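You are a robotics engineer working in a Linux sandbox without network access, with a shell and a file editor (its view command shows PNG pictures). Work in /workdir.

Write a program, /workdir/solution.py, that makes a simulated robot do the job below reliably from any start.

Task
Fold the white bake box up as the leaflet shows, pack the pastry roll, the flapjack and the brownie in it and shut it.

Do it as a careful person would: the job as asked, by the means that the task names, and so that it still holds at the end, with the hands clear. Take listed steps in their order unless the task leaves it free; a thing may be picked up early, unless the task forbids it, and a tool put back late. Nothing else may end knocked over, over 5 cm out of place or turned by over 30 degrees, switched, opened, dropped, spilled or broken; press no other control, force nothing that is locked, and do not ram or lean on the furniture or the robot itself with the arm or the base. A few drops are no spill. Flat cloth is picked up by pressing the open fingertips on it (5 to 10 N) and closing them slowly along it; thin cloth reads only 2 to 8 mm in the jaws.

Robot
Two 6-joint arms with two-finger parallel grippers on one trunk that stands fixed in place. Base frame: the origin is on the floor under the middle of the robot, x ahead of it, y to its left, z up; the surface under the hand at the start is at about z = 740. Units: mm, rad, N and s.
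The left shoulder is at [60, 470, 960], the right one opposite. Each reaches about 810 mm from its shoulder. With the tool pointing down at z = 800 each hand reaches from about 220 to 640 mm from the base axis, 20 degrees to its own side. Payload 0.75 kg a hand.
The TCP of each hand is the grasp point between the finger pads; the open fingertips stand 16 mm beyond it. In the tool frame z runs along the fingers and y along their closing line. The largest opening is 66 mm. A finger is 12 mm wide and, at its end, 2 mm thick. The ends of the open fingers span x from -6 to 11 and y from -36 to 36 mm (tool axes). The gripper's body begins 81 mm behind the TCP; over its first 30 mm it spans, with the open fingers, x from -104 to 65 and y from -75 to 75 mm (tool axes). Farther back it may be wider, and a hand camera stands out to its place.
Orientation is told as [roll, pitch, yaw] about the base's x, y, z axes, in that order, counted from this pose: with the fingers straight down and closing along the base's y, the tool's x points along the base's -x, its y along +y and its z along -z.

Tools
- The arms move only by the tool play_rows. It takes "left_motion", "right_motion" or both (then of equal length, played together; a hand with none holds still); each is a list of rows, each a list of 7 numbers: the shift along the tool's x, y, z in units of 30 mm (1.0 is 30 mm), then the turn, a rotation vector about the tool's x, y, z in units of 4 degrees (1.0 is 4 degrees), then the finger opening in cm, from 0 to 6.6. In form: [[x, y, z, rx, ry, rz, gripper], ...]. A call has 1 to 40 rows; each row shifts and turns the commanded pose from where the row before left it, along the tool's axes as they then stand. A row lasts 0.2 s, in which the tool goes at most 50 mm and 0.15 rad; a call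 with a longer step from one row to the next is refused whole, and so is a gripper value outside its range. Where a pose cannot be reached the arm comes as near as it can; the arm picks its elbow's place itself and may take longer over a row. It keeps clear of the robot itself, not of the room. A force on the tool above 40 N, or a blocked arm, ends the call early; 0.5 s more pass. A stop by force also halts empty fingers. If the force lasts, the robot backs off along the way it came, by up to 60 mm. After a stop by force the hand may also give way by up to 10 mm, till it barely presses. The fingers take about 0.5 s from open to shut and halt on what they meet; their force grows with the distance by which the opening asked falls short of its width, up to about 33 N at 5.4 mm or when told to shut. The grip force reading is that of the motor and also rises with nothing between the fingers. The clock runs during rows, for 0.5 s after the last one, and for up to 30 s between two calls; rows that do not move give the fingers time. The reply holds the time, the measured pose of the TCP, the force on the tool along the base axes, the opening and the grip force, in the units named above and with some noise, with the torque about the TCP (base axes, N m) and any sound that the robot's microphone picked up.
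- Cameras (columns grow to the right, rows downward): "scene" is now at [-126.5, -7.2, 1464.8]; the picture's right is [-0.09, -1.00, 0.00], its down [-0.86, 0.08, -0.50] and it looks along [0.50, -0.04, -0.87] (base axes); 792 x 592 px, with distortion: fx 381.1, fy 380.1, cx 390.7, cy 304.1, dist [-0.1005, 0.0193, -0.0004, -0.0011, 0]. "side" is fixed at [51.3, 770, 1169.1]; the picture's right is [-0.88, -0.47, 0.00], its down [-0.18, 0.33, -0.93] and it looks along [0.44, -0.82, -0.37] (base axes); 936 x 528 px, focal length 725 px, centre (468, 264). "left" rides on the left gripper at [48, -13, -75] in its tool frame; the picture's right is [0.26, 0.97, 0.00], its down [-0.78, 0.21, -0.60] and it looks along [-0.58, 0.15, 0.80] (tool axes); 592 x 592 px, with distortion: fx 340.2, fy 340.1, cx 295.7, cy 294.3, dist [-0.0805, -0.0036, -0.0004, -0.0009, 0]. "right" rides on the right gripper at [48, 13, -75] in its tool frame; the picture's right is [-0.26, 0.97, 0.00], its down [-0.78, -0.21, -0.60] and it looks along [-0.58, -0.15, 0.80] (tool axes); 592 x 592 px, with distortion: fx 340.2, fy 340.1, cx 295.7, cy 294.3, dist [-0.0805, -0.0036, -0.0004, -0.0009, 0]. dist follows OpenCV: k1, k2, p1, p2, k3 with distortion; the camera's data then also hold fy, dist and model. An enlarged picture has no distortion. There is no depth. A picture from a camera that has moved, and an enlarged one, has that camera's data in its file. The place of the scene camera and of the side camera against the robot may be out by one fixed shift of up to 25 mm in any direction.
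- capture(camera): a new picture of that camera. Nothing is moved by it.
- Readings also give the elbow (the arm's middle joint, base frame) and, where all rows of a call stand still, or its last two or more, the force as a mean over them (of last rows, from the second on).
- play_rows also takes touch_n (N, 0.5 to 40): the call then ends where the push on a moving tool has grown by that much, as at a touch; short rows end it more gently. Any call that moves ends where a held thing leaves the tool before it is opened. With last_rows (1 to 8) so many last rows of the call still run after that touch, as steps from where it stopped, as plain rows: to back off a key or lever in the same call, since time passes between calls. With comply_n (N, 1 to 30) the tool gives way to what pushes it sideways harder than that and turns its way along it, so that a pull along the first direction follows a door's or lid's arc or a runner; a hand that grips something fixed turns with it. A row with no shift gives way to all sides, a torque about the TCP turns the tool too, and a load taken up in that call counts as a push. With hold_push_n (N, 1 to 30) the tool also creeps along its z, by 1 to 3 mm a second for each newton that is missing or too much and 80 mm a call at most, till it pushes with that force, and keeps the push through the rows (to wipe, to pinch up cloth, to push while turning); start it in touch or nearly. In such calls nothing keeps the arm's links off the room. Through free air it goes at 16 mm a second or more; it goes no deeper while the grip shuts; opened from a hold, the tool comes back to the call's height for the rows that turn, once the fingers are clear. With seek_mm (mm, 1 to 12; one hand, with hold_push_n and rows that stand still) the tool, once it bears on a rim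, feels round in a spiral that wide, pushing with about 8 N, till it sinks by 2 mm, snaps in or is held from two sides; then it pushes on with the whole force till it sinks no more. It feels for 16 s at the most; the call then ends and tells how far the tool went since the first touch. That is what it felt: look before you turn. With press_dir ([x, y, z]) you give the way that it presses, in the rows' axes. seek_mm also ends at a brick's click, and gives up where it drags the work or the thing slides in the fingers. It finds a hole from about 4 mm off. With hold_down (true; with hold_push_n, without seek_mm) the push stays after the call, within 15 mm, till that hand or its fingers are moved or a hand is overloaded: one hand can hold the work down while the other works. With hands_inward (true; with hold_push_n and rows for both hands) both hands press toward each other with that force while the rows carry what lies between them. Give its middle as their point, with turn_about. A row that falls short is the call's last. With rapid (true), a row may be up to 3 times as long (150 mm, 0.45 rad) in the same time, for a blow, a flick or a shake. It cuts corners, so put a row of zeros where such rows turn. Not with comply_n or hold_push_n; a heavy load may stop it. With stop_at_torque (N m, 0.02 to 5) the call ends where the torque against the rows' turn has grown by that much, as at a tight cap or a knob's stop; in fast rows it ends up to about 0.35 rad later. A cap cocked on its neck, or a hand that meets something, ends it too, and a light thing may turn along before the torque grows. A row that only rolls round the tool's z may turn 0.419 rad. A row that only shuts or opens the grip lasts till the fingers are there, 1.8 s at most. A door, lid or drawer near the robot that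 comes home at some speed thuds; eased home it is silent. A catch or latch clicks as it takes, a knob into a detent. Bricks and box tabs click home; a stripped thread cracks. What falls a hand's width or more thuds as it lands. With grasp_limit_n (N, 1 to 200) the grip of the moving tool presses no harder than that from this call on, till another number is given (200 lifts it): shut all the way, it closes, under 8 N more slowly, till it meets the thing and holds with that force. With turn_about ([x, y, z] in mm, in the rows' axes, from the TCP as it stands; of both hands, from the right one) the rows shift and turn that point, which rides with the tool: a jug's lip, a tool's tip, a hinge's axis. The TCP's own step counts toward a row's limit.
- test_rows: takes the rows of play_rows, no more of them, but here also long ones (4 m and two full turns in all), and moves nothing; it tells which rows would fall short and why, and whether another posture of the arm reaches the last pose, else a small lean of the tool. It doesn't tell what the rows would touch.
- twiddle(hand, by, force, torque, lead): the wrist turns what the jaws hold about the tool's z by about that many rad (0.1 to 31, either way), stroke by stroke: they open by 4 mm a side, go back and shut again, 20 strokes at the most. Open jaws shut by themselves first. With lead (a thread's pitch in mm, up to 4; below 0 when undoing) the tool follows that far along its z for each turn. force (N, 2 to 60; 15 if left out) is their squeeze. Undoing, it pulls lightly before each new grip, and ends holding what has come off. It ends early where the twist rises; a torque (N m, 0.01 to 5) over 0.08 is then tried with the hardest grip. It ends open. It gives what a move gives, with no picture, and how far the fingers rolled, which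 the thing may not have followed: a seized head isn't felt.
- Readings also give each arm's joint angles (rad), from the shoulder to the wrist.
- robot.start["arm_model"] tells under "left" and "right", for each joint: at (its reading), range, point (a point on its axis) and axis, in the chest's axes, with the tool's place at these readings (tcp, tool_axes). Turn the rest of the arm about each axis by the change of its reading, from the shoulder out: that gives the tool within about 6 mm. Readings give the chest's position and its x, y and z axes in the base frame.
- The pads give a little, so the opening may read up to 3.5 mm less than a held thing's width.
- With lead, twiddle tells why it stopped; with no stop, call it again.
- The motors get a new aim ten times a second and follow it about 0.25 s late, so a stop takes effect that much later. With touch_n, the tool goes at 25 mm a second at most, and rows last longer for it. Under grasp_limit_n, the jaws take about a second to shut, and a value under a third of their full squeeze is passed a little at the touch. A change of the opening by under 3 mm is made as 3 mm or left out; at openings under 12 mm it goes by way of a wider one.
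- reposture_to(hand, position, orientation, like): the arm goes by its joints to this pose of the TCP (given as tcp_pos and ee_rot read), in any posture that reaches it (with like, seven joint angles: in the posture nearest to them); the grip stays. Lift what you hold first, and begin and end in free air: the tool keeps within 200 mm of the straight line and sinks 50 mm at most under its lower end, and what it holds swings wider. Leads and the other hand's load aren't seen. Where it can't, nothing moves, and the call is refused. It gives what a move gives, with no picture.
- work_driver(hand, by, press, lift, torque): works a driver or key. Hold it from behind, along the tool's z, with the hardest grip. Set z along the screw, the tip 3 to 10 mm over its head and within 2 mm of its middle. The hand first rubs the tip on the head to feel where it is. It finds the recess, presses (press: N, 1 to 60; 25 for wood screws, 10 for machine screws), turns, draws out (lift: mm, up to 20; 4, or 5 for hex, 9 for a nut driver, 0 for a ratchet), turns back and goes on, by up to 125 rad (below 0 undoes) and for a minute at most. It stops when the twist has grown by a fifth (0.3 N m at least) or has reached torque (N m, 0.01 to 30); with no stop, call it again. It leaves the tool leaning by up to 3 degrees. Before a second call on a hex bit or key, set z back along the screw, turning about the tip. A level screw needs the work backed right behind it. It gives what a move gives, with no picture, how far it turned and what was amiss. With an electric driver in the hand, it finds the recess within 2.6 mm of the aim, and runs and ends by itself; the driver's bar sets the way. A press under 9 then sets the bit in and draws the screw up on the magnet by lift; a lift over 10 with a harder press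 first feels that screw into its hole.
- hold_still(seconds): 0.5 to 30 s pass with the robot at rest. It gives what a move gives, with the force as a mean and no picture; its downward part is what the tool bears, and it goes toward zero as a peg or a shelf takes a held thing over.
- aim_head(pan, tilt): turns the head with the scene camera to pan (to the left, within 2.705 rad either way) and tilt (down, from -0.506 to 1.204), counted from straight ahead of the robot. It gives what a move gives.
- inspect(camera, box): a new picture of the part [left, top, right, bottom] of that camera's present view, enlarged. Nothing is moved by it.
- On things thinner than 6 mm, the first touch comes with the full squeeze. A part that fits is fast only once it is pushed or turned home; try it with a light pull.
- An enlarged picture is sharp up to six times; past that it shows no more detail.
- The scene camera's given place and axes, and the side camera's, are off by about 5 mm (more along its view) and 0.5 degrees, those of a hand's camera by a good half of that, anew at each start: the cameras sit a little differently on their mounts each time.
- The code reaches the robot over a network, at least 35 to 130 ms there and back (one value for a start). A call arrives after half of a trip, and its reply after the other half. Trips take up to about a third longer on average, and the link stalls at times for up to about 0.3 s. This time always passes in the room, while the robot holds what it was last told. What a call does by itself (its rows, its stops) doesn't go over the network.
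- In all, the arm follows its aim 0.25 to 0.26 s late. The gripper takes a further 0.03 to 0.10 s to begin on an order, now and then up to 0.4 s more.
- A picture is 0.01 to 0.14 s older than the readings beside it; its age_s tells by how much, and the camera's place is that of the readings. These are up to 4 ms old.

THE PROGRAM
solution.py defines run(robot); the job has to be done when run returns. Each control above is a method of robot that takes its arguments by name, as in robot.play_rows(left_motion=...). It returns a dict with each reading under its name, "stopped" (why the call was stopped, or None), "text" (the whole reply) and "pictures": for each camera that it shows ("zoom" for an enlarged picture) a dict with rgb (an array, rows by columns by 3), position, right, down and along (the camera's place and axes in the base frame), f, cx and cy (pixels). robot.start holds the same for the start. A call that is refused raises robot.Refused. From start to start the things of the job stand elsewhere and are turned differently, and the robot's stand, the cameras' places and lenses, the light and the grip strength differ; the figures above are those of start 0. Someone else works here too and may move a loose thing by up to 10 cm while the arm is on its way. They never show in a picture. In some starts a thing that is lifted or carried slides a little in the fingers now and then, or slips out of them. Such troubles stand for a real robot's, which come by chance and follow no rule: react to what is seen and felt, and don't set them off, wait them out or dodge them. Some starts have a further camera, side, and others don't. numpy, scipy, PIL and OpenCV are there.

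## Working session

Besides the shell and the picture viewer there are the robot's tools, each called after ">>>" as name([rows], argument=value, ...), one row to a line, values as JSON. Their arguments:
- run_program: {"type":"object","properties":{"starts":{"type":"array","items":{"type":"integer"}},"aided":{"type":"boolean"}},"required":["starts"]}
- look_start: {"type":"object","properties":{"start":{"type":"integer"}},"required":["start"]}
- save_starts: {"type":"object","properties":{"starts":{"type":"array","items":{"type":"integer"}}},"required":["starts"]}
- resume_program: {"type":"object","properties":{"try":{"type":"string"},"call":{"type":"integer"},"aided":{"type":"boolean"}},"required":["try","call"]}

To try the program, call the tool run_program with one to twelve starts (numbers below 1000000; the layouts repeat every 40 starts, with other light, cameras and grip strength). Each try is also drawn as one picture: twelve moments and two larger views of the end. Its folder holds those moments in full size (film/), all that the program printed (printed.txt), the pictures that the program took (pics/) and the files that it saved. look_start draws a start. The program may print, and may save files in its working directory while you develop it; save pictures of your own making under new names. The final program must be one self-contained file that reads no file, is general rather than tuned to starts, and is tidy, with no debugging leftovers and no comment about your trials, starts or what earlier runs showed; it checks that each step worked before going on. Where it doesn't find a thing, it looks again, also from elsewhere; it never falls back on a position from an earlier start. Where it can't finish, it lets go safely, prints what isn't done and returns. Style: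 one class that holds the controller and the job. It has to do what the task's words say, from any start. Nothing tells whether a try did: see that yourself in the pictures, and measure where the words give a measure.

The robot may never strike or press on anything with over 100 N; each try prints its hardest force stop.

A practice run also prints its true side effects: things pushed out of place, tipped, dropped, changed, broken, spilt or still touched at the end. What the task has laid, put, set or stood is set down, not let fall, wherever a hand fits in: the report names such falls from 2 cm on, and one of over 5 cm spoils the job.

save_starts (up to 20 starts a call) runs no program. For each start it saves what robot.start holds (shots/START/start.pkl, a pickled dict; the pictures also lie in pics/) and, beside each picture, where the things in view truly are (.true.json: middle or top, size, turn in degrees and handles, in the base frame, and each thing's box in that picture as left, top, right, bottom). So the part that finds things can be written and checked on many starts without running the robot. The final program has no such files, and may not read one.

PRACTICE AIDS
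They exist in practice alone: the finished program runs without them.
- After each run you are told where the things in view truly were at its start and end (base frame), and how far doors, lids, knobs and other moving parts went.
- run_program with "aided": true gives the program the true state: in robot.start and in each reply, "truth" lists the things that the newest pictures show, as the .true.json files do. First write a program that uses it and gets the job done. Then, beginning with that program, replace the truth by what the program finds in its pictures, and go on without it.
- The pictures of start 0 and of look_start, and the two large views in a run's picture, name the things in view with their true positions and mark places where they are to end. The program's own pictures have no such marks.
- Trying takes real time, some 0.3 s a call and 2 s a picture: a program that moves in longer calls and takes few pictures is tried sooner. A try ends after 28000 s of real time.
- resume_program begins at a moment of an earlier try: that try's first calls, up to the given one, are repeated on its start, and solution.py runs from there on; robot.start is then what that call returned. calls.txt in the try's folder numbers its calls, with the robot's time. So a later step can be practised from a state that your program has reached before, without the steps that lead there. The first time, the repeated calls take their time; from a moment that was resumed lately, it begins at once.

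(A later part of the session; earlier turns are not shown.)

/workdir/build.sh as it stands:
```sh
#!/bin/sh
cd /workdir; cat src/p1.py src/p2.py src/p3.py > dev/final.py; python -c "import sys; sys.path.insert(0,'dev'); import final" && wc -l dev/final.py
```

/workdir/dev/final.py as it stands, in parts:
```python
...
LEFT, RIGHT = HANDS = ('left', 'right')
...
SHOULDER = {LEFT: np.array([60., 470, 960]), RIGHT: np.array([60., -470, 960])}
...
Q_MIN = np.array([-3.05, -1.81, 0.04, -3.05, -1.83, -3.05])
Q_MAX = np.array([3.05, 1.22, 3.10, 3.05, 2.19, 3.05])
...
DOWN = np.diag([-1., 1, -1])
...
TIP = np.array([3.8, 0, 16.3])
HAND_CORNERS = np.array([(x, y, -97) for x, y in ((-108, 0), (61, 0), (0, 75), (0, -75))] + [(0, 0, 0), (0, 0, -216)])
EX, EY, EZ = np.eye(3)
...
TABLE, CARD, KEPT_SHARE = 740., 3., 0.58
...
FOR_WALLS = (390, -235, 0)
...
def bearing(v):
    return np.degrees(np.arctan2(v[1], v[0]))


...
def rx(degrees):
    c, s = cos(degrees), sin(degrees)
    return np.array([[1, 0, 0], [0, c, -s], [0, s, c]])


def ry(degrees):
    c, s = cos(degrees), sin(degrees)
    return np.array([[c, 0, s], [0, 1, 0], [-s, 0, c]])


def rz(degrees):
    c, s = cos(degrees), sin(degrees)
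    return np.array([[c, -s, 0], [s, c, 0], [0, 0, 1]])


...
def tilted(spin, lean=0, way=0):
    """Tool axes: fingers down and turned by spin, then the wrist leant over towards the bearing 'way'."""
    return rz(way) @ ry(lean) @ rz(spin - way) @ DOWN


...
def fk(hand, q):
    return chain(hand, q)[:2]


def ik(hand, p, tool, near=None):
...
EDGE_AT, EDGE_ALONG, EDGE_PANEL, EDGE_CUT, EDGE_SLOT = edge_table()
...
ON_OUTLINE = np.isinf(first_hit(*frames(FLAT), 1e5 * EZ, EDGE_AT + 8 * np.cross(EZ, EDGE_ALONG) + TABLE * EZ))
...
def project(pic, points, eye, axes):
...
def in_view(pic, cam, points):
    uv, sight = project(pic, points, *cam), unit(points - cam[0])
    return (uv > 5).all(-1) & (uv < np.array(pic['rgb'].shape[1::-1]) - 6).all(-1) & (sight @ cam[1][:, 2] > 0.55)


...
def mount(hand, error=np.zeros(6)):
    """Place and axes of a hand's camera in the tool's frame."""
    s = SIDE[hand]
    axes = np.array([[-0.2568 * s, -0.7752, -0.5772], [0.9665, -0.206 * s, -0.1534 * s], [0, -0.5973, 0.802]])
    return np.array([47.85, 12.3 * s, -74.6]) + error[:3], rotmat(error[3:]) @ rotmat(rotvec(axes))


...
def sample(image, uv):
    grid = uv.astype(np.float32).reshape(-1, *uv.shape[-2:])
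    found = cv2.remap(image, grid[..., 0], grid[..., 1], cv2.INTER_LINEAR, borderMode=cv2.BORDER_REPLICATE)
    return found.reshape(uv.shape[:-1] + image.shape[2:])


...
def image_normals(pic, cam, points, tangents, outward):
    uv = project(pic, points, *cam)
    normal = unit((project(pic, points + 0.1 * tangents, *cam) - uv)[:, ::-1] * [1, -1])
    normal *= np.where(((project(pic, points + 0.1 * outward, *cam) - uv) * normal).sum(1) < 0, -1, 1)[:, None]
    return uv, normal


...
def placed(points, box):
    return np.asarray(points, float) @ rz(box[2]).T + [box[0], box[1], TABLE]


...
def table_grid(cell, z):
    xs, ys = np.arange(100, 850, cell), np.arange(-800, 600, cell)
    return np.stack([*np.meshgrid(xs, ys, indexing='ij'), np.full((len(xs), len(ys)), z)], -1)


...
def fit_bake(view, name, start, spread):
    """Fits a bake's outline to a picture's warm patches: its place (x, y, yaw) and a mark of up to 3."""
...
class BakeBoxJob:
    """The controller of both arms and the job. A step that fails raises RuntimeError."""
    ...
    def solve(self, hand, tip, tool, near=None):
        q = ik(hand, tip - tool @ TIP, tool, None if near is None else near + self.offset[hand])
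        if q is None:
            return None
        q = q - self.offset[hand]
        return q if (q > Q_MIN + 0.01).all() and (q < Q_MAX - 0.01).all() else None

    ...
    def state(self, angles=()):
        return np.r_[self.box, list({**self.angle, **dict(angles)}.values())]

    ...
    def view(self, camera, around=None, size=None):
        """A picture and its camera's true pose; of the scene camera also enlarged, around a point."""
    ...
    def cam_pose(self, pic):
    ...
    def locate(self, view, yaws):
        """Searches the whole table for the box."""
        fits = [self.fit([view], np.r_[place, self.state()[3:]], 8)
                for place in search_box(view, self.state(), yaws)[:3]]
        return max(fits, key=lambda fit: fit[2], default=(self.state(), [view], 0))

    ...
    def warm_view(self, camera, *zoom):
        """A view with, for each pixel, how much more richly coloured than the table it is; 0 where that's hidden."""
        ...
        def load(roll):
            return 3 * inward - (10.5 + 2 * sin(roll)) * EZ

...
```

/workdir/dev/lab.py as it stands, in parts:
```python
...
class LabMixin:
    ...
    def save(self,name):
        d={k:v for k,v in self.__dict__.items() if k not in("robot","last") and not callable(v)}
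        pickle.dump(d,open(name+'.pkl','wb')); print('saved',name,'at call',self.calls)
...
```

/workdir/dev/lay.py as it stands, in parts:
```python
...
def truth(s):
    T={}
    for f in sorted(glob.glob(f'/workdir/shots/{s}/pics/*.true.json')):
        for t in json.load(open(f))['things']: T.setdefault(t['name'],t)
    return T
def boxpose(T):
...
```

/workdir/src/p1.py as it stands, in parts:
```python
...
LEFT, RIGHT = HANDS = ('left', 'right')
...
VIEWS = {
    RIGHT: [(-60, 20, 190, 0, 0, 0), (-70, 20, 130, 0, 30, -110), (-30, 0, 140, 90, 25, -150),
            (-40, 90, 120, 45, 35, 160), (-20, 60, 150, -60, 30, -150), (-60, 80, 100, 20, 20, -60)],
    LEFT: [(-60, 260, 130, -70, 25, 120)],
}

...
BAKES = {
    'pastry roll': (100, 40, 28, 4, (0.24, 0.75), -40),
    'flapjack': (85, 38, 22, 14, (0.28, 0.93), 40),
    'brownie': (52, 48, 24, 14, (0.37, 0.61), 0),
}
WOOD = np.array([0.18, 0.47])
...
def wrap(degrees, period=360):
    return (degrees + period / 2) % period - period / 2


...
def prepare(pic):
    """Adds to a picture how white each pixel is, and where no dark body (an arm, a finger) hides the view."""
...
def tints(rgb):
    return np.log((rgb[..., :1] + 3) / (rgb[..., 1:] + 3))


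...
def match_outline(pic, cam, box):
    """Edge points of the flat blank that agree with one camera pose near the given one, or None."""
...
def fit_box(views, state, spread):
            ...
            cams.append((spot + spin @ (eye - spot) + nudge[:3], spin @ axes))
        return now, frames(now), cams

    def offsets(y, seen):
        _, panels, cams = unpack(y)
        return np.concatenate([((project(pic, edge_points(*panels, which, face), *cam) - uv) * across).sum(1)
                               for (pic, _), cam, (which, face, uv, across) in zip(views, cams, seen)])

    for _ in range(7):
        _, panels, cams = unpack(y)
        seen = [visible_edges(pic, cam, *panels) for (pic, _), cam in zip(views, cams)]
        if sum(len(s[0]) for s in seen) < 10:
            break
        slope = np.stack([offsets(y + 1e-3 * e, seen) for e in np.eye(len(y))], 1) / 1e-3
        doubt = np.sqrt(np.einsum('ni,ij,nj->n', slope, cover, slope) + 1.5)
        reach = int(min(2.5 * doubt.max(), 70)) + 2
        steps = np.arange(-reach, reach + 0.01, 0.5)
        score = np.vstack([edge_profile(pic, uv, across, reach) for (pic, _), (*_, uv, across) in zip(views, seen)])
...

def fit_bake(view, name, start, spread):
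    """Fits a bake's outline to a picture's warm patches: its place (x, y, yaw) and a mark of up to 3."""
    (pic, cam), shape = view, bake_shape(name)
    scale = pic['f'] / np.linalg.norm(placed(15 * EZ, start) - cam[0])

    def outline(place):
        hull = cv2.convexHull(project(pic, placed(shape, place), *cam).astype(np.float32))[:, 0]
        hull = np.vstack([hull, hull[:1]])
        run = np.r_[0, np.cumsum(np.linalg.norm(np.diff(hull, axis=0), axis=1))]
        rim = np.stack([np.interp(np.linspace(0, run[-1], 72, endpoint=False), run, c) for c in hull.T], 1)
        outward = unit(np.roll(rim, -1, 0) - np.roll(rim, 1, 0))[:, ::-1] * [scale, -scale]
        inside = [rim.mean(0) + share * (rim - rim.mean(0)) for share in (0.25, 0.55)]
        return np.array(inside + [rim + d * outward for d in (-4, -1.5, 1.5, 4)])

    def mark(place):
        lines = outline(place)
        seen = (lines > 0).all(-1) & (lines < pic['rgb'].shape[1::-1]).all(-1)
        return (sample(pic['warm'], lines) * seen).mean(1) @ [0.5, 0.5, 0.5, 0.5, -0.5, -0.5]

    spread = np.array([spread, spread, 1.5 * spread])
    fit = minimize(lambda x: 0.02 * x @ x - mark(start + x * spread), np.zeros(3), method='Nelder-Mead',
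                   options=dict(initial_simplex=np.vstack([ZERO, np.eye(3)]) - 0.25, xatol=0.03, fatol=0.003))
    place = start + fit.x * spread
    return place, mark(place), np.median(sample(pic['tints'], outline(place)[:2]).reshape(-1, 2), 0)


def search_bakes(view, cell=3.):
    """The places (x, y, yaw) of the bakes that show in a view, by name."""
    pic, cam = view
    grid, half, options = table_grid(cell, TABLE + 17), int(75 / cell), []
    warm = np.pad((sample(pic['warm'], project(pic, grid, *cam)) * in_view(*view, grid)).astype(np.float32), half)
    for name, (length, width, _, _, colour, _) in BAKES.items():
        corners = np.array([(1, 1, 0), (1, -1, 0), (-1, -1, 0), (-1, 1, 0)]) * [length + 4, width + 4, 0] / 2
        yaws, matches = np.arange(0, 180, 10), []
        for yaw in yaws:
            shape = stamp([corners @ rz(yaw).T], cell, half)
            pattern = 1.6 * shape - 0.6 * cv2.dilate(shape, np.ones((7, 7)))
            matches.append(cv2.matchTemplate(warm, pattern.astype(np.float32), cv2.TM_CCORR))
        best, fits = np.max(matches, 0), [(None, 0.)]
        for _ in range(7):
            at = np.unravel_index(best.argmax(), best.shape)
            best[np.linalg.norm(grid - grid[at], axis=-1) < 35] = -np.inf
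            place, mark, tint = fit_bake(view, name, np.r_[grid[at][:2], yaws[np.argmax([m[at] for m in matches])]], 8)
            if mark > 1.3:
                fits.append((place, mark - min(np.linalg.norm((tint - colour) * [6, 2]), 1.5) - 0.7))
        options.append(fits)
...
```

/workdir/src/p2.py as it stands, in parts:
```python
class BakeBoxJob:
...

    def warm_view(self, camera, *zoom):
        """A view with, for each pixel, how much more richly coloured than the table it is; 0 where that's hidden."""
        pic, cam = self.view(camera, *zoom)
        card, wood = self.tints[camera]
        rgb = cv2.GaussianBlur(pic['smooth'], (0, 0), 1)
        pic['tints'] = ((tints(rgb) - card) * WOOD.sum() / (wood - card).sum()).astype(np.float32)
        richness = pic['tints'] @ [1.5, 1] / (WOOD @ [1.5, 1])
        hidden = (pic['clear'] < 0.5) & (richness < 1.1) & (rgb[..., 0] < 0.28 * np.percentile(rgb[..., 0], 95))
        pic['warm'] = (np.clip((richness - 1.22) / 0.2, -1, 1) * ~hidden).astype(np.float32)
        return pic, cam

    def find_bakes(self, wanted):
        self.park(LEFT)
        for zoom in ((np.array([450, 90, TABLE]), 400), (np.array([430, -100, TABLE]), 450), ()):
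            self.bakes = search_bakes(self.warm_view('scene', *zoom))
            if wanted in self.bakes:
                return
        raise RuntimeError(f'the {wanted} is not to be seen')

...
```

```bash
cd /workdir; cat > dev/views.py <<'EOF'
import sys; sys.path.insert(0,'/workdir/dev')
from final import *
import pickle
np.set_printoptions(precision=1,suppress=True,linewidth=200)
st=pickle.load(open('shots/0/start.pkl','rb'))
box=np.array(FOR_WALLS,float)
pts=EDGE_AT[ON_OUTLINE]+CARD*EZ; along=EDGE_ALONG[ON_OUTLINE]
spread=np.r_[0.015,0.015,0.015,0.05,0.03,0.05,[.3]*3,[0.004]*3,1.5,1.5,0.25, 1e-9]
def cam(hand,q,x):
    (p,tool),(at,t)=fk(hand,q+x[:6]),mount(hand,x[6:12]); return p+tool@at,tool@t
def info(hand,q,box):
    pic=st['pictures'][hand]; c=cam(hand,q,np.zeros(16)); P=placed(pts,box); A=along@rz(box[2]).T
    ok=in_view(pic,c,P); uv,n=image_normals(pic,c,P,A,np.cross(EZ,A))
    ok&=~((uv[:,1]>330)&(np.abs(uv[:,0]-296)<260)) # fingers
    ok&=(c[0][2]-TABLE)/np.linalg.norm(P-c[0],axis=1)>0.35
    if ok.sum()<70: return None,ok.sum()
    def r(x): return ((project(pic,placed(pts[ok],box+x[12:15]),*cam(hand,q,x))-uv[ok])*n[ok]).sum(1)
    J=np.stack([r(e*spread*1e-3)/1e-3 for e in np.eye(16)],1)
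    # per-view nuisance: joints off by 0.002
    N=J[:,:6]/spread[:6]*0.002
    C=np.eye(len(J))*4+N@N.T
    return J.T@np.linalg.solve(C,J),ok.sum()
def work(hand):
    W=[]
    def lean(p,l):
        w=bearing(SHOULDER[hand]-p); return p,tilted(w+180,l,w)
    if hand==LEFT:
        W+=[lean(np.array([326,-77,743.]),33),lean(np.array([454,-77,743.]),33),lean(np.array([360,-60,745.]),35),lean(np.array([360,-170,820.]),54)]
        W+=[(np.array([363,-10,810.]),ry(-22)@rx(-42)@DOWN),(np.array([363,-55,790.]),ry(-22)@DOWN),(np.array([363,-55,760.]),ry(-22)@DOWN)]
        W+=[(np.array([360,-135,750.]),rz(-70)@ry(-30)@DOWN),(np.array([335,-60,780.]),rz(20)@tilted(-90,48,90)),(np.array([450,200,750.]),rz(-30)@ry(-30)@DOWN),(np.array([450,200,750.]),rz(-100)@ry(-30)@DOWN)]
    G=[]
    for tip,tool in W:
        q=ik(hand,tip-tool@TIP,tool)
        if q is None: print('unreach',tip); continue
        def t(x):
            p,T=fk(hand,q+x[:6]); return p+T@TIP
        G.append(np.stack([(t(e*spread*1e-3)-t(np.zeros(16)))/1e-3 for e in np.eye(16)],1))
    return np.vstack(G)
hand=LEFT; G=work(hand); mid=placed((0,-60,0),box); C=[]
rng=np.random.default_rng(0)
while len(C)<1500:
    v=(rng.integers(-12,8)*10,rng.integers(10,36)*10,rng.integers(9,21)*10,rng.integers(-18,18)*10,rng.integers(0,10)*5,rng.integers(5,20)*10)
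    tip,tool=mid+v[:3],tilted(*v[3:]); q=ik(hand,tip-tool@TIP,tool)
    if q is None or (q<Q_MIN+0.2).any() or (q>Q_MAX-0.2).any() or abs(q[5])>2.2 or abs(q[4])<0.3: continue
    body=tip+HAND_CORNERS@tool.T
    if np.linalg.norm(body[-1]-SHOULDER[hand])>575 or body[:,0].max()>520 or ((body[:,0]<220)&(body[:,2]<890)).any() or body[:,2].min()<TABLE+85: continue
    I,n=info(hand,q,box)
    if I is not None and n>110: C.append((v,I,n,q))
def cost(S): 
    K=np.eye(16)+sum(C[i][1] for i in S); return np.sqrt(np.trace(G@np.linalg.solve(K,G.T))/len(G)*3)
S=[]
for k in range(7):
    S.append(min(range(len(C)),key=lambda i:cost(S+[i]))); print(cost(S))
for it in range(2):
    for k in range(7): S[k]=min(range(len(C)),key=lambda i:cost(S[:k]+[i]+S[k+1:]))
    print(cost(S))
for i in sorted(S,key=lambda i:C[i][3][5]): print(tuple(map(int,C[i][0])),C[i][2],np.round(C[i][3],2).tolist())
EOF
time python dev/views.py
```

```text
3.5263216568711435
2.5512636847881542
2.009761189628886
1.7639011534220128
1.6479036440688155
1.5667133155374113
1.5109400212389186
1.5010888481840445
1.4971155654620727
(20, 310, 160, -130, 45, 50) 164 [0.65, 0.86, 0.9, 0.79, 1.47, -1.73]
(50, 210, 150, -130, 35, 100) 214 [0.89, 0.85, 0.86, 0.36, 0.91, -1.53]
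(-110, 330, 190, -150, 45, 140) 262 [1.28, 0.15, 2.01, -0.98, 0.49, -0.56]
(-60, 270, 90, 40, 45, 100) 133 [0.95, 0.53, 1.8, 1.33, 0.32, 0.45]
(10, 200, 90, 30, 40, 80) 123 [0.86, 0.94, 0.95, 0.69, 0.89, 1.04]
(-110, 140, 130, 20, 45, 150) 159 [1.41, 0.86, 1.0, -0.78, 0.89, 2.14]
(-110, 140, 130, 20, 45, 150) 159 [1.41, 0.86, 1.0, -0.78, 0.89, 2.14]
real	0m12.092s
user	0m14.382s
sys	0m0.103s
```

```bash
cd /workdir; python - <<'EOF'
s=open('src/p1.py').read()
s=s.replace("""    LEFT: [(-60, 260, 130, -70, 25, 120)],
""","""    LEFT: [(20, 310, 160, -130, 45, 50), (50, 210, 150, -130, 35, 100), (-110, 330, 190, -150, 45, 140),
           (-60, 270, 90, 40, 45, 100), (10, 200, 90, 30, 40, 80), (-110, 140, 130, 20, 45, 150)],
""")
open('src/p1.py','w').write(s)
EOF
./build.sh
cat > dev/t2.py <<'EOF'
import sys,time; sys.path.insert(0,'/workdir/dev')
import lay, pickle
from final import *
np.set_printoptions(precision=1,suppress=True,linewidth=200)
class R:
    class Refused(Exception): pass
for s in map(int,sys.argv[1:]):
    st=pickle.load(open(f'shots/{s}/start.pkl','rb')); r=R(); r.start=st; j=BakeBoxJob(r)
    T=lay.truth(s); b=lay.boxpose(T)*[1,1,180/np.pi]
    pic=dict(st['pictures']['scene']); pic['camera']='scene'; view=prepare(pic),j.cam_pose(pic)
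    t=time.time(); state,_,share=j.locate(view,np.arange(0,360,5)); e=state[:3]-b; e[2]=wrap(e[2])
    m=match_outline(*view,state[:3])
    # views of the right hand
    mid=placed((0,-60,0),b); ok=[]
    for x,y,z,*turn in VIEWS[RIGHT]:
        tip,tool=mid+(x,y,z),tilted(*turn); q=j.solve(RIGHT,tip,tool); ok.append('-' if q is None else int((tip+HAND_CORNERS@tool.T)[:,0].max()))
    out=''
    if m:
        j.tints['scene']=m['tints']; j.view=lambda *a:view
        found=search_bakes(j.warm_view('scene'))
        for n in BAKES:
            if n in found and n in T: out+=f" {n[:2]} {found[n][:2]-T[n]['centre'][:2]-e[:2]} {wrap(found[n][2]-T[n]['yaw'],90 if n=='brownie' else 180):.0f}"
            else: out+=f" {n[:2]} {n in found} {n in T}"
    print(s,e,f'{share:.2f}',m and len(m['points']),ok,out,f'{time.time()-t:.1f}s',flush=True)
EOF
(python dev/t2.py $(seq 0 19) > /tmp/a.txt 2>&1 & python dev/t2.py $(seq 20 39) > /tmp/b.txt 2>&1; wait); cat /tmp/a.txt /tmp/b.txt
```

```text
1513 dev/final.py
0 [-12.2   8.   -0.3] 1.00 280 [440, 412, 397, 369, 387, 450]  pa [ 2.1 -1.7] -1 fl [3.3 0. ] -2 br [-2.  -2.9] -4 1.0s
1 [ 17.6 -22.5   0.9] 0.98 269 [461, 433, 418, 390, 408, 471]  pa [-3.4  9.1] 1 fl [-0.9  8.7] 1 br [ 7.9 10.9] 0 0.9s
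2 [ 9.7 -6.7  0.4] 0.99 225 [469, 441, 426, 398, 416, 479]  pa [-1.9 -1. ] 1 fl [-0.3 -1. ] -1 br [ 50.4 434.1] 27 0.9s
3 [ 13.1 -19.7  -0.6] 0.99 267 [467, 439, 423, 396, 414, 477]  pa [8.  4.3] -0 fl [8.4 3.2] 0 br [7.9 2.8] -33 0.9s
4 [18.2  3.8  0. ] 0.91 234 [535, 506, 491, 463, 481, 544]  pa [3.5 3. ] -1 fl [2.5 2.7] 1 br [6.7 1.2] -7 1.0s
5 [ -8.4 -10.3   0.2] 0.99 250 [428, 400, 384, 356, 374, 438]  pa [3.3 3.6] 2 fl [3.  4.5] -0 br [-3.2  1.4] -0 0.9s
6 [13.4  8.2 -0.2] 0.99 273 [480, 451, 436, 408, 426, 489]  pa [ 1.3 -0.3] 0 fl [3.1 0.1] 0 br [ 9.5 -1.1] -1 0.9s
7 [ 12.3 -19.7   0.2] 0.98 257 [457, 429, 413, 385, 403, 466]  pa [0.4 4.9] 1 fl [3.9 5.1] 1 br [1.4 4. ] -2 0.9s
8 [2.7 1.9 1.1] 1.00 202 [400, 371, 356, 328, 346, 409]  pa [-3.8 -0.8] 1 fl [-3.7 -0.7] -0 br [2.1 2. ] -2 0.9s
9 [10.2 -9.9 -0.7] 0.99 260 [445, 417, 401, 373, 391, 454]  pa [ 3.4 -0.3] -1 fl [6.2 0. ] -0 br [9.1 3.3] -27 0.9s
10 [ 13.9 -18.1   0.2] 0.83 234 [418, 390, 374, 346, 364, 427]  pa [-4.8  5.8] -0 fl [-3.3  5. ] 0 br [-7.3  3.6] -2 0.9s
11 [-9.3  3.  -0.8] 1.00 278 [449, 421, 405, 377, 395, 458]  pa [9.1 3.3] -0 fl [8.4 1.6] -1 br [ 6.6 -5.4] 0 1.0s
12 [ 4.   2.2 -0.2] 0.99 255 [518, 490, 475, 447, 465, 528]  pa [2.3 3.9] 1 fl [2.6 4.5] -1 br [6.  8.8] -5 0.9s
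13 [22.6 10.6  0. ] 0.99 246 [504, 476, 460, 432, 450, 514]  pa [6.3 3.2] -2 fl [4.5 3. ] -1 br [ 5.2 -0.8] -2 0.9s
14 [16.7  3.5 -0.1] 0.99 264 [446, 418, 403, 375, 393, 456]  pa [3.5 5.4] 1 fl [3.9 6.7] 1 br [-0.9  7.5] -5 0.9s
15 [-1.7  2.6 -0.3] 1.00 277 [437, 409, 393, 365, 383, 446]  pa [4.5 1.1] 0 fl [4.8 1. ] 1 br [11.5  1.5] 9 0.9s
16 [ 4.6 11.9  0.2] 1.00 282 [449, 421, 405, 377, 395, 458]  pa [-0.2  2.9] -1 fl [2.6 4.2] -1 br [-0.7  2.4] 3 0.9s
17 [-7.  -8.7  0.3] 0.99 265 [566, 538, 522, 494, 512, 576]  pa [-1.2  1.2] -0 fl [-0.3  1.1] 1 br [323.5 431.8] -10 0.9s
18 [ 6.5 -7.4 -0.2] 0.99 224 [419, 391, 375, 347, 365, 429]  pa [4.  2.3] -1 fl [5.4 3. ] -0 br [-1.4  0.3] -3 0.9s
19 [-5.7  2.7  0. ] 0.99 277 [444, 415, 400, 372, 390, 453]  pa [5.  4.9] 0 fl [4.  4.2] 1 br False True 0.9s
20 [ 13.2 -18.7  -0.3] 1.00 275 [437, 408, 393, 365, 383, 446]  pa [4.4 4.7] -2 fl [5.6 5.5] 1 br [4.5 5. ] 2 0.9s
21 [  1.8 -14.8   0.4] 0.99 234 [505, 477, 461, 434, 451, 515]  pa [-0.2  3.9] 2 fl [-0.4  4.1] 1 br [-5.6  5.2] -4 0.9s
22 [ -0.9 -17.3   0.3] 0.99 271 [503, 474, 459, 431, 449, 512]  pa [-2.2  6.2] -0 fl [-1.   5.5] 1 br [6.1 2.6] 3 0.9s
23 [ -5.2 -20.9  -0.3] 0.98 249 [451, 423, 407, 379, 397, 460]  pa [4.4 7.7] -1 fl [6.2 8.3] 1 br [3.3 5.4] -3 0.9s
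24 [ 18.3 -11.5  -0.3] 1.00 269 [481, 453, 438, 410, 428, 491]  pa [5.3 1.5] -1 fl [4.4 1.5] -1 br [-1.2 -0.6] 3 0.9s
25 [2.5 2.1 0. ] 0.99 227 [566, 538, 523, 495, 513, 576]  pa False True fl [2.8 1.1] 0 br [-3.3  0.3] 1 0.9s
26 [ -0.7 -16.    0.7] 0.96 237 [454, 426, 411, 383, 401, 464]  pa [-2.1  1.1] 2 fl [-1.1  0.6] 2 br [-6.5  1.6] -3 0.9s
27 [14.1 -7.  -0.2] 0.99 212 [532, 504, 488, 460, 478, 541]  pa [3.2 6.9] -0 fl [3.  7.3] -1 br [5.8 8.4] -1 0.9s
28 [18.1 16.6  0.3] 0.97 279 [450, 422, 406, 378, 396, 460]  pa [ 2.5 13.4] 2 fl [ 5.5 11.9] 1 br [4.9 9.3] -12 0.9s
29 [  1.4 -14.4  -0.4] 0.94 229 [420, 392, 376, 348, 366, 430]  pa [7.6 2.3] 1 fl [7.8 4.6] -0 br [1.5 3. ] -2 0.8s
30 [10.9  7.3 -0.3] 0.99 255 [439, 411, 396, 368, 386, 449]  pa [2.2 1.8] 1 fl [4.3 1.3] 1 br [-1.6  1.3] 3 0.9s
31 [15.5 10.9  0.3] 0.99 281 [485, 457, 442, 414, 432, 495]  pa [0.5 9.5] 0 fl [-0.7  9. ] 2 br [4.  8.2] 1 0.9s
32 [16.   0.1 -0.3] 1.00 280 [439, 410, 395, 367, 385, 448]  pa [4.3 0.2] -1 fl [4.4 0.4] 1 br [9.8 3.4] -3 0.9s
33 [-12.3   2.2   0.1] 0.99 279 [453, 425, 410, 382, 400, 463]  pa [1.8 5.6] -1 fl [2.1 5.3] 0 br [0.3 7.9] -4 0.9s
34 [  4.  -19.3  -0.1] 0.97 280 [497, 469, 454, 426, 444, 507]  pa [9.8 7.1] 1 fl [9.6 7.9] -1 br [14.1 10.2] 1 0.9s
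35 [17.9  3.5  0.6] 0.98 261 [504, 476, 460, 432, 450, 514]  pa [ 4.1 10.5] 1 fl [3.5 9.3] 1 br [-0.7  4.3] -0 0.9s
36 [15.2 -0.1  0.4] 1.00 263 [437, 409, 393, 365, 383, 446]  pa [1.4 1. ] -1 fl [2.2 1.3] 0 br [-2.1  1. ] 3 0.9s
37 [13.3  3.1  0.2] 0.97 257 [502, 474, 458, 431, 448, 512]  pa [1.4 9.5] 0 fl [ 3.3 10.6] 1 br [0.9 8.5] 1 0.9s
38 [18.7  1.  -0.1] 0.99 230 [418, 390, 374, 346, 364, 428]  pa [3.3 2.7] 0 fl [4.1 1.5] 0 br [2.2 0. ] -8 0.9s
39 [ 27.4 -12.7  -0.6] 0.95 238 [442, 414, 399, 371, 389, 452]  pa False True fl [-4.2 12.3] 2 br [319.5 471.7] -25 0.9s
```

```bash
cd /workdir; cat > dev/t3.py <<'EOF'
import sys,time; sys.path.insert(0,'/workdir/dev')
import lay, pickle
from final import *
import final
from PIL import Image
np.set_printoptions(precision=2,suppress=True,linewidth=200)
class R:
    class Refused(Exception): pass
tiles=[]
for s in map(int,sys.argv[1:]):
    st=pickle.load(open(f'shots/{s}/start.pkl','rb')); r=R(); r.start=st; j=BakeBoxJob(r)
    T=lay.truth(s); b=lay.boxpose(T)*[1,1,180/np.pi]
    pic=dict(st['pictures']['scene']); pic['camera']='scene'; view=prepare(pic),j.cam_pose(pic)
    state,_,share=j.locate(view,np.arange(0,360,5)); e=state[:3]-b; e[2]=0
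    m=match_outline(*view,state[:3]); j.tints['scene']=m['tints']; j.view=lambda *a:view
    v=j.warm_view('scene'); found=search_bakes(v); out=''
    for n in BAKES:
        if n in T:
            p,mk,t=fit_bake(v,n,np.r_[T[n]['centre'][:2],T[n]['yaw']]+e+[3,3,0],6); out+=f' {n[:2]} {mk:.2f} {t}'
        if n in found and np.abs(found[n][:2]-p[:2]).max()>20: out+=f' WRONG {fit_bake(v,n,found[n],1)[1:]}'
    print(s,out)
    g=table_grid(2.5,TABLE+15)[::-1,::-1][60:260,:260]; uv=project(pic,g,*view[1])
    im=sample(pic['rgb'],uv); im=(255*np.clip(im/np.percentile(im,99.5),0,1)**0.7).astype(np.uint8); w=((sample(pic['warm'],uv)+1)*127).astype(np.uint8)
    tiles.append(np.vstack([im,np.dstack([w]*3)]))
Image.fromarray(np.hstack(tiles[:6])).save('v/a.png')
EOF
python dev/t3.py 2 17 19 25 39 3 9 0 1 4 5 6
```

```text
2  pa 1.87 [0.23 0.7 ] fl 2.26 [0.28 0.86] br 1.11 [0.33 0.56] WRONG (np.float64(1.552310012280941), array([0.45, 0.9 ], dtype=float32))
17  pa 2.07 [0.24 0.73] fl 2.37 [0.28 0.9 ] br 1.54 [0.34 0.58] WRONG (np.float64(1.5813026949763298), array([0.44, 0.91], dtype=float32))
19  pa 2.02 [0.25 0.75] fl 2.36 [0.29 0.92] br 1.30 [0.34 0.54]
25  pa 0.45 [0.01 0.  ] fl 2.49 [0.27 0.87] br 2.09 [0.36 0.6 ]
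39  pa 1.98 [0.22 0.69] fl 2.33 [0.29 0.91] br 1.28 [0.34 0.53] WRONG (np.float64(1.5535480678081512), array([0.46, 0.91], dtype=float32))
3  pa 2.23 [0.25 0.77] fl 2.54 [0.31 1.  ] br 1.62 [0.36 0.6 ]
9  pa 2.49 [0.26 0.77] fl 2.65 [0.3  0.96] br 1.65 [0.37 0.63]
0  pa 1.88 [0.25 0.76] fl 2.45 [0.28 0.89] br 1.57 [0.35 0.56]
1  pa 2.24 [0.22 0.73] fl 2.60 [0.29 0.94] br 1.68 [0.36 0.61]
4  pa 1.78 [0.24 0.72] fl 2.49 [0.29 0.95] br 1.67 [0.36 0.57]
5  pa 2.25 [0.27 0.82] fl 2.65 [0.3  0.96] br 1.70 [0.35 0.56]
6  pa 1.98 [0.23 0.72] fl 2.57 [0.29 0.91] br 1.71 [0.37 0.62]
```

View /workdir/v/a.png

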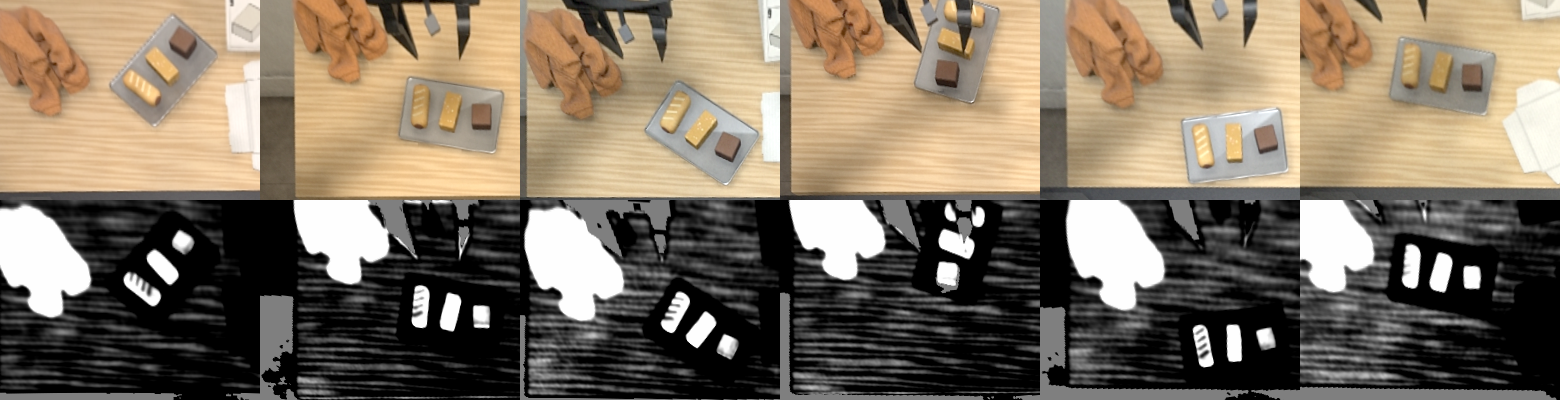

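```bash
cd /workdir; python - <<'EOF'
s=open('src/p1.py').read()
s=s.replace('''def fit_bake(view, name, start, spread):
    """Fits a bake's outline to a picture's warm patches: its place (x, y, yaw) and a mark of up to 3."""
''','''def likeness(pic, name, uv):
    """From 1 where a picture has this bake's colour to -1 where it has another; 0 where an arm is in the way."""
    tint = sample(pic['tints'], uv)
    own, wood = (np.linalg.norm((tint - colour) * [3, 1], axis=-1) for colour in (BAKES[name][4], WOOD))
    return np.clip((np.minimum(wood, 0.36) - own) / 0.1, -1, 1) * sample(pic['unhidden'], uv)


def fit_bake(view, name, start, spread):
    """Fits a bake's outline to the patch of its colour: its place (x, y, yaw), a mark of up to 3 and its tint."""
''')
s=s.replace("(sample(pic['warm'], lines) * seen)","(likeness(pic, name, lines) * seen)")
s=s.replace('''    warm = np.pad((sample(pic['warm'], project(pic, grid, *cam)) * in_view(*view, grid)).astype(np.float32), half)
    for name, (length, width, _, _, colour, _) in BAKES.items():
''','''    for name, (length, width, _, _, colour, _) in BAKES.items():
        alike = np.pad(likeness(pic, name, project(pic, grid, *cam)) * in_view(*view, grid), half).astype(np.float32)
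''')
s=s.replace("cv2.matchTemplate(warm, pattern","cv2.matchTemplate(alike, pattern")
s=s.replace("for _ in range(7):\n            at = np.unravel","for _ in range(4):\n            at = np.unravel")
open('src/p1.py','w').write(s)
s=open('src/p2.py').read()
old=s[s.index("    def warm_view"):s.index("    def find_bakes")]
new='''    def colour_view(self, camera, *zoom):
        """A view with each pixel's tint against the card's, and with where no black arm or finger hides it."""
        pic, cam = self.view(camera, *zoom)
        card, wood = self.tints[camera]
        rgb = cv2.GaussianBlur(pic['smooth'], (0, 0), 1)
        pic['tints'] = ((tints(rgb) - card) * WOOD.sum() / (wood - card).sum()).astype(np.float32)
        black = (rgb[..., 0] < 0.28 * np.percentile(rgb[..., 0], 95)) & (pic['tints'][..., 0] < 0.2)
        pic['unhidden'] = 1 - (black & (pic['clear'] < 0.5)).astype(np.float32)
        return pic, cam

'''
s=s.replace(old,new).replace('warm_view','colour_view')
open('src/p2.py','w').write(s)
s=open('src/p3.py').read().replace('warm_view','colour_view'); open('src/p3.py','w').write(s)
for f in ('dev/t2.py','dev/t3.py'):
    s=open(f).read().replace('warm_view','colour_view').replace("sample(pic['warm'],uv)","likeness(pic,'brownie',uv)"); open(f,'w').write(s)
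EOF
./build.sh; python dev/t3.py 2 17 19 25 39 3 9 0 1 4 5 6; (python dev/t2.py $(seq 0 19) > /tmp/a.txt 2>&1 & python dev/t2.py $(seq 20 39) > /tmp/b.txt 2>&1; wait); cat /tmp/a.txt /tmp/b.txt | sed 's/\[[-0-9 .]*\] [01]\.[0-9]* [0-9]* \[.*, [0-9]*\]//'
```

```text
1519 dev/final.py
2  pa 1.87 [0.23 0.69] fl 1.95 [0.28 0.86] br 1.53 [0.33 0.55]
17  pa 2.00 [0.24 0.72] fl 2.00 [0.28 0.9 ] br 1.86 [0.34 0.56]
19  pa 2.10 [0.25 0.76] fl 1.99 [0.29 0.93] br 1.80 [0.34 0.54]
25  pa 0.48 [0.02 0.  ] fl 2.24 [0.28 0.88] br 2.15 [0.36 0.6 ]
39  pa 1.92 [0.22 0.69] fl 2.01 [0.28 0.89] br 1.79 [0.33 0.53]
3  pa 2.24 [0.25 0.76] fl 2.23 [0.31 1.  ] br 1.81 [0.36 0.6 ]
9  pa 2.50 [0.26 0.77] fl 2.42 [0.3  0.96] br 1.79 [0.37 0.63]
0  pa 1.84 [0.25 0.77] fl 2.05 [0.28 0.9 ] br 1.83 [0.35 0.56]
1  pa 2.19 [0.22 0.73] fl 2.33 [0.29 0.94] br 1.85 [0.36 0.6 ]
4  pa 1.83 [0.24 0.71] fl 2.07 [0.29 0.95] br 1.86 [0.36 0.57]
5  pa 2.31 [0.27 0.82] fl 2.38 [0.3  0.95] br 1.89 [0.35 0.57]
6  pa 1.88 [0.23 0.71] fl 2.33 [0.29 0.9 ] br 1.89 [0.37 0.62]
0   pa [ 2.5 -2.1] -2 fl [6.6 1.8] -3 br [-2.2 -2.5] -4 0.9s
1   pa [-3.4  8.5] 1 fl [-1.5  6.9] 1 br [ 0.9 14.1] 2 0.9s
2   pa [-0.5 -1.3] 0 fl [ 4.8 -0.3] -1 br [-0.7  8.1] -1 0.9s
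3   pa [7.4 3.5] 0 fl [6.2 1.9] 0 br [7.3 3.7] -38 0.9s
4   pa [5. 2.] 1 fl [3.7 1.5] 2 br [7.9 0.7] -4 0.9s
5   pa [2.6 3. ] 2 fl [1.1 3. ] -0 br [-3.9  1.5] -2 0.9s
6   pa [ 2.1 -0.2] 1 fl [ 0.8 -0.8] 1 br [ 9.9 -2. ] -2 0.9s
7   pa [0.6 5.2] 2 fl [3.1 6.1] -1 br [1.1 3.7] -2 0.9s
8   pa [-2.9 -1.9] 2 fl [-4.9 -1. ] -4 br [-6.  -6.2] -10 0.9s
9   pa [0.9 0.3] -2 fl [4.6 0. ] 3 br [9.1 3.7] -27 0.9s
10   pa [-7.1  4.7] 0 fl [-5.   4.4] 2 br [-8.6  4.9] -0 0.9s
11   pa [7.9 3.7] 1 fl [10.8  5.4] 2 br [0.4 1.2] -2 0.9s
12   pa [0.8 3.8] 2 fl [0.7 3.6] -4 br [-0.9  0.1] -14 0.9s
13   pa [5.4 3.2] -2 fl [5.4 3.1] -1 br [-1.6 -0.6] -1 0.9s
14   pa [2.6 4.8] 1 fl [3.7 6.7] -1 br [-1.7  8.9] 0 0.9s
15   pa [2.5 0.4] -0 fl [7.9 1.5] 5 br [11.3  0.1] 7 0.9s
16   pa [-0.1  2.7] 2 fl [3.3 4.9] -2 br [-2.6  1.9] 3 0.9s
17   pa [-1.7  0.9] 0 fl [ 0.3 -2.5] -1 br [-1.6  1.4] -24 0.9s
18   pa [5.3 3. ] -1 fl [5.8 2. ] 0 br [-2.2  0.2] -5 0.9s
19   pa [4.4 4.4] 1 fl [5.5 4.5] 1 br [ 2.8 -3.3] 1 0.9s
20   pa [3.8 4.9] -1 fl [5.  5.6] -1 br [4.3 4.2] -1 0.9s
21   pa [-1.4  4. ] 2 fl [0.8 4.8] -1 br [5.  8.7] -7 0.9s
22   pa [-3.  6.] -0 fl [0.1 6.7] 0 br [5.3 2.6] 2 0.9s
23   pa [4. 8.] -1 fl [6.8 8.4] 1 br [2.4 5.3] -4 0.9s
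24   pa [6.7 2.3] -0 fl [5.5 0.1] 0 br [-1.7 -0.7] 3 0.9s
25   pa False True fl [3.9 2.4] 0 br [-3.7  1.4] 2 0.9s
26   pa [-3.3  1.4] 1 fl [-2.2  3.6] -6 br [-6.6  1.7] -3 0.9s
27   pa [3.6 7.5] 1 fl [3.9 7.5] -1 br [4.8 7.9] -1 0.9s
28   pa [ 1.6 11.2] 1 fl [ 4.2 12.4] 1 br [2.4 9.4] -1 0.9s
29   pa [8.7 2.2] 0 fl [8.3 4. ] -1 br [1.5 3.2] -3 1.0s
30   pa [2.7 1.7] 1 fl [4.7 2.1] -2 br [-2.2  1.4] 3 0.9s
31   pa [-0.1  8.7] 0 fl [-0.6  6. ] 3 br [-3.7 10.4] -2 0.9s
32   pa [4.  1.2] -0 fl [5.9 0.7] -0 br [1.1 4.3] -3 0.9s
33   pa [0.7 5.3] -0 fl [-0.1  4.4] -0 br [0. 8.] -3 0.9s
34   pa [8.7 6.4] 1 fl [9.3 8. ] -1 br [2.6 7.4] 2 0.9s
35   pa [3.  9.6] 2 fl [1.2 8.4] 1 br [-1.1  4.1] -2 0.9s
36   pa [-0.1  0.8] -0 fl [2.1 1.3] -0 br [-2.4  0.5] 5 0.9s
37   pa [1.3 9.6] 1 fl [ 3.1 10.3] -2 br [2.5 7.3] 5 0.9s
38   pa [2.3 1.3] 1 fl [2.  0.2] -2 br [-0.4  0.5] -3 0.9s
39   pa [-4.8 13.5] 0 fl [-5.1 12.9] 8 br [3.3 6.1] 3 0.9s
```

```bash
cd /workdir; grep -n "calls" dev/core.py | head; head -5 runs/049_start16/calls.txt; tail -3 runs/049_start16/calls.txt; ls runs/049_start16 runs/049_start16/pics; df -h /workdir | tail -1; du -sh runs
```

```text
182:        self.calls = 0
196:        self.calls += 1
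1 0.8 s reposture_to
2 1.7 s reposture_to
3 10.3 s play_rows
4 11.4 s play_rows
5 20.1 s play_rows
969 2185.8 s play_rows
970 2185.9 s inspect
971 2186.7 s play_rows
runs/049_start16:
calls.txt
film
film.png
log.pkl
m.pkl
pics
pics.pkl
printed.txt
solution.py

runs/049_start16/pics:
1019_zoom.json
1019_zoom.png
1024_zoom.json
1024_zoom.png
1035_zoom.json
1035_zoom.png
1049_zoom.json
1049_zoom.png
/dev/vda        252G  2.3G   79G   3% /
605M	runs
```

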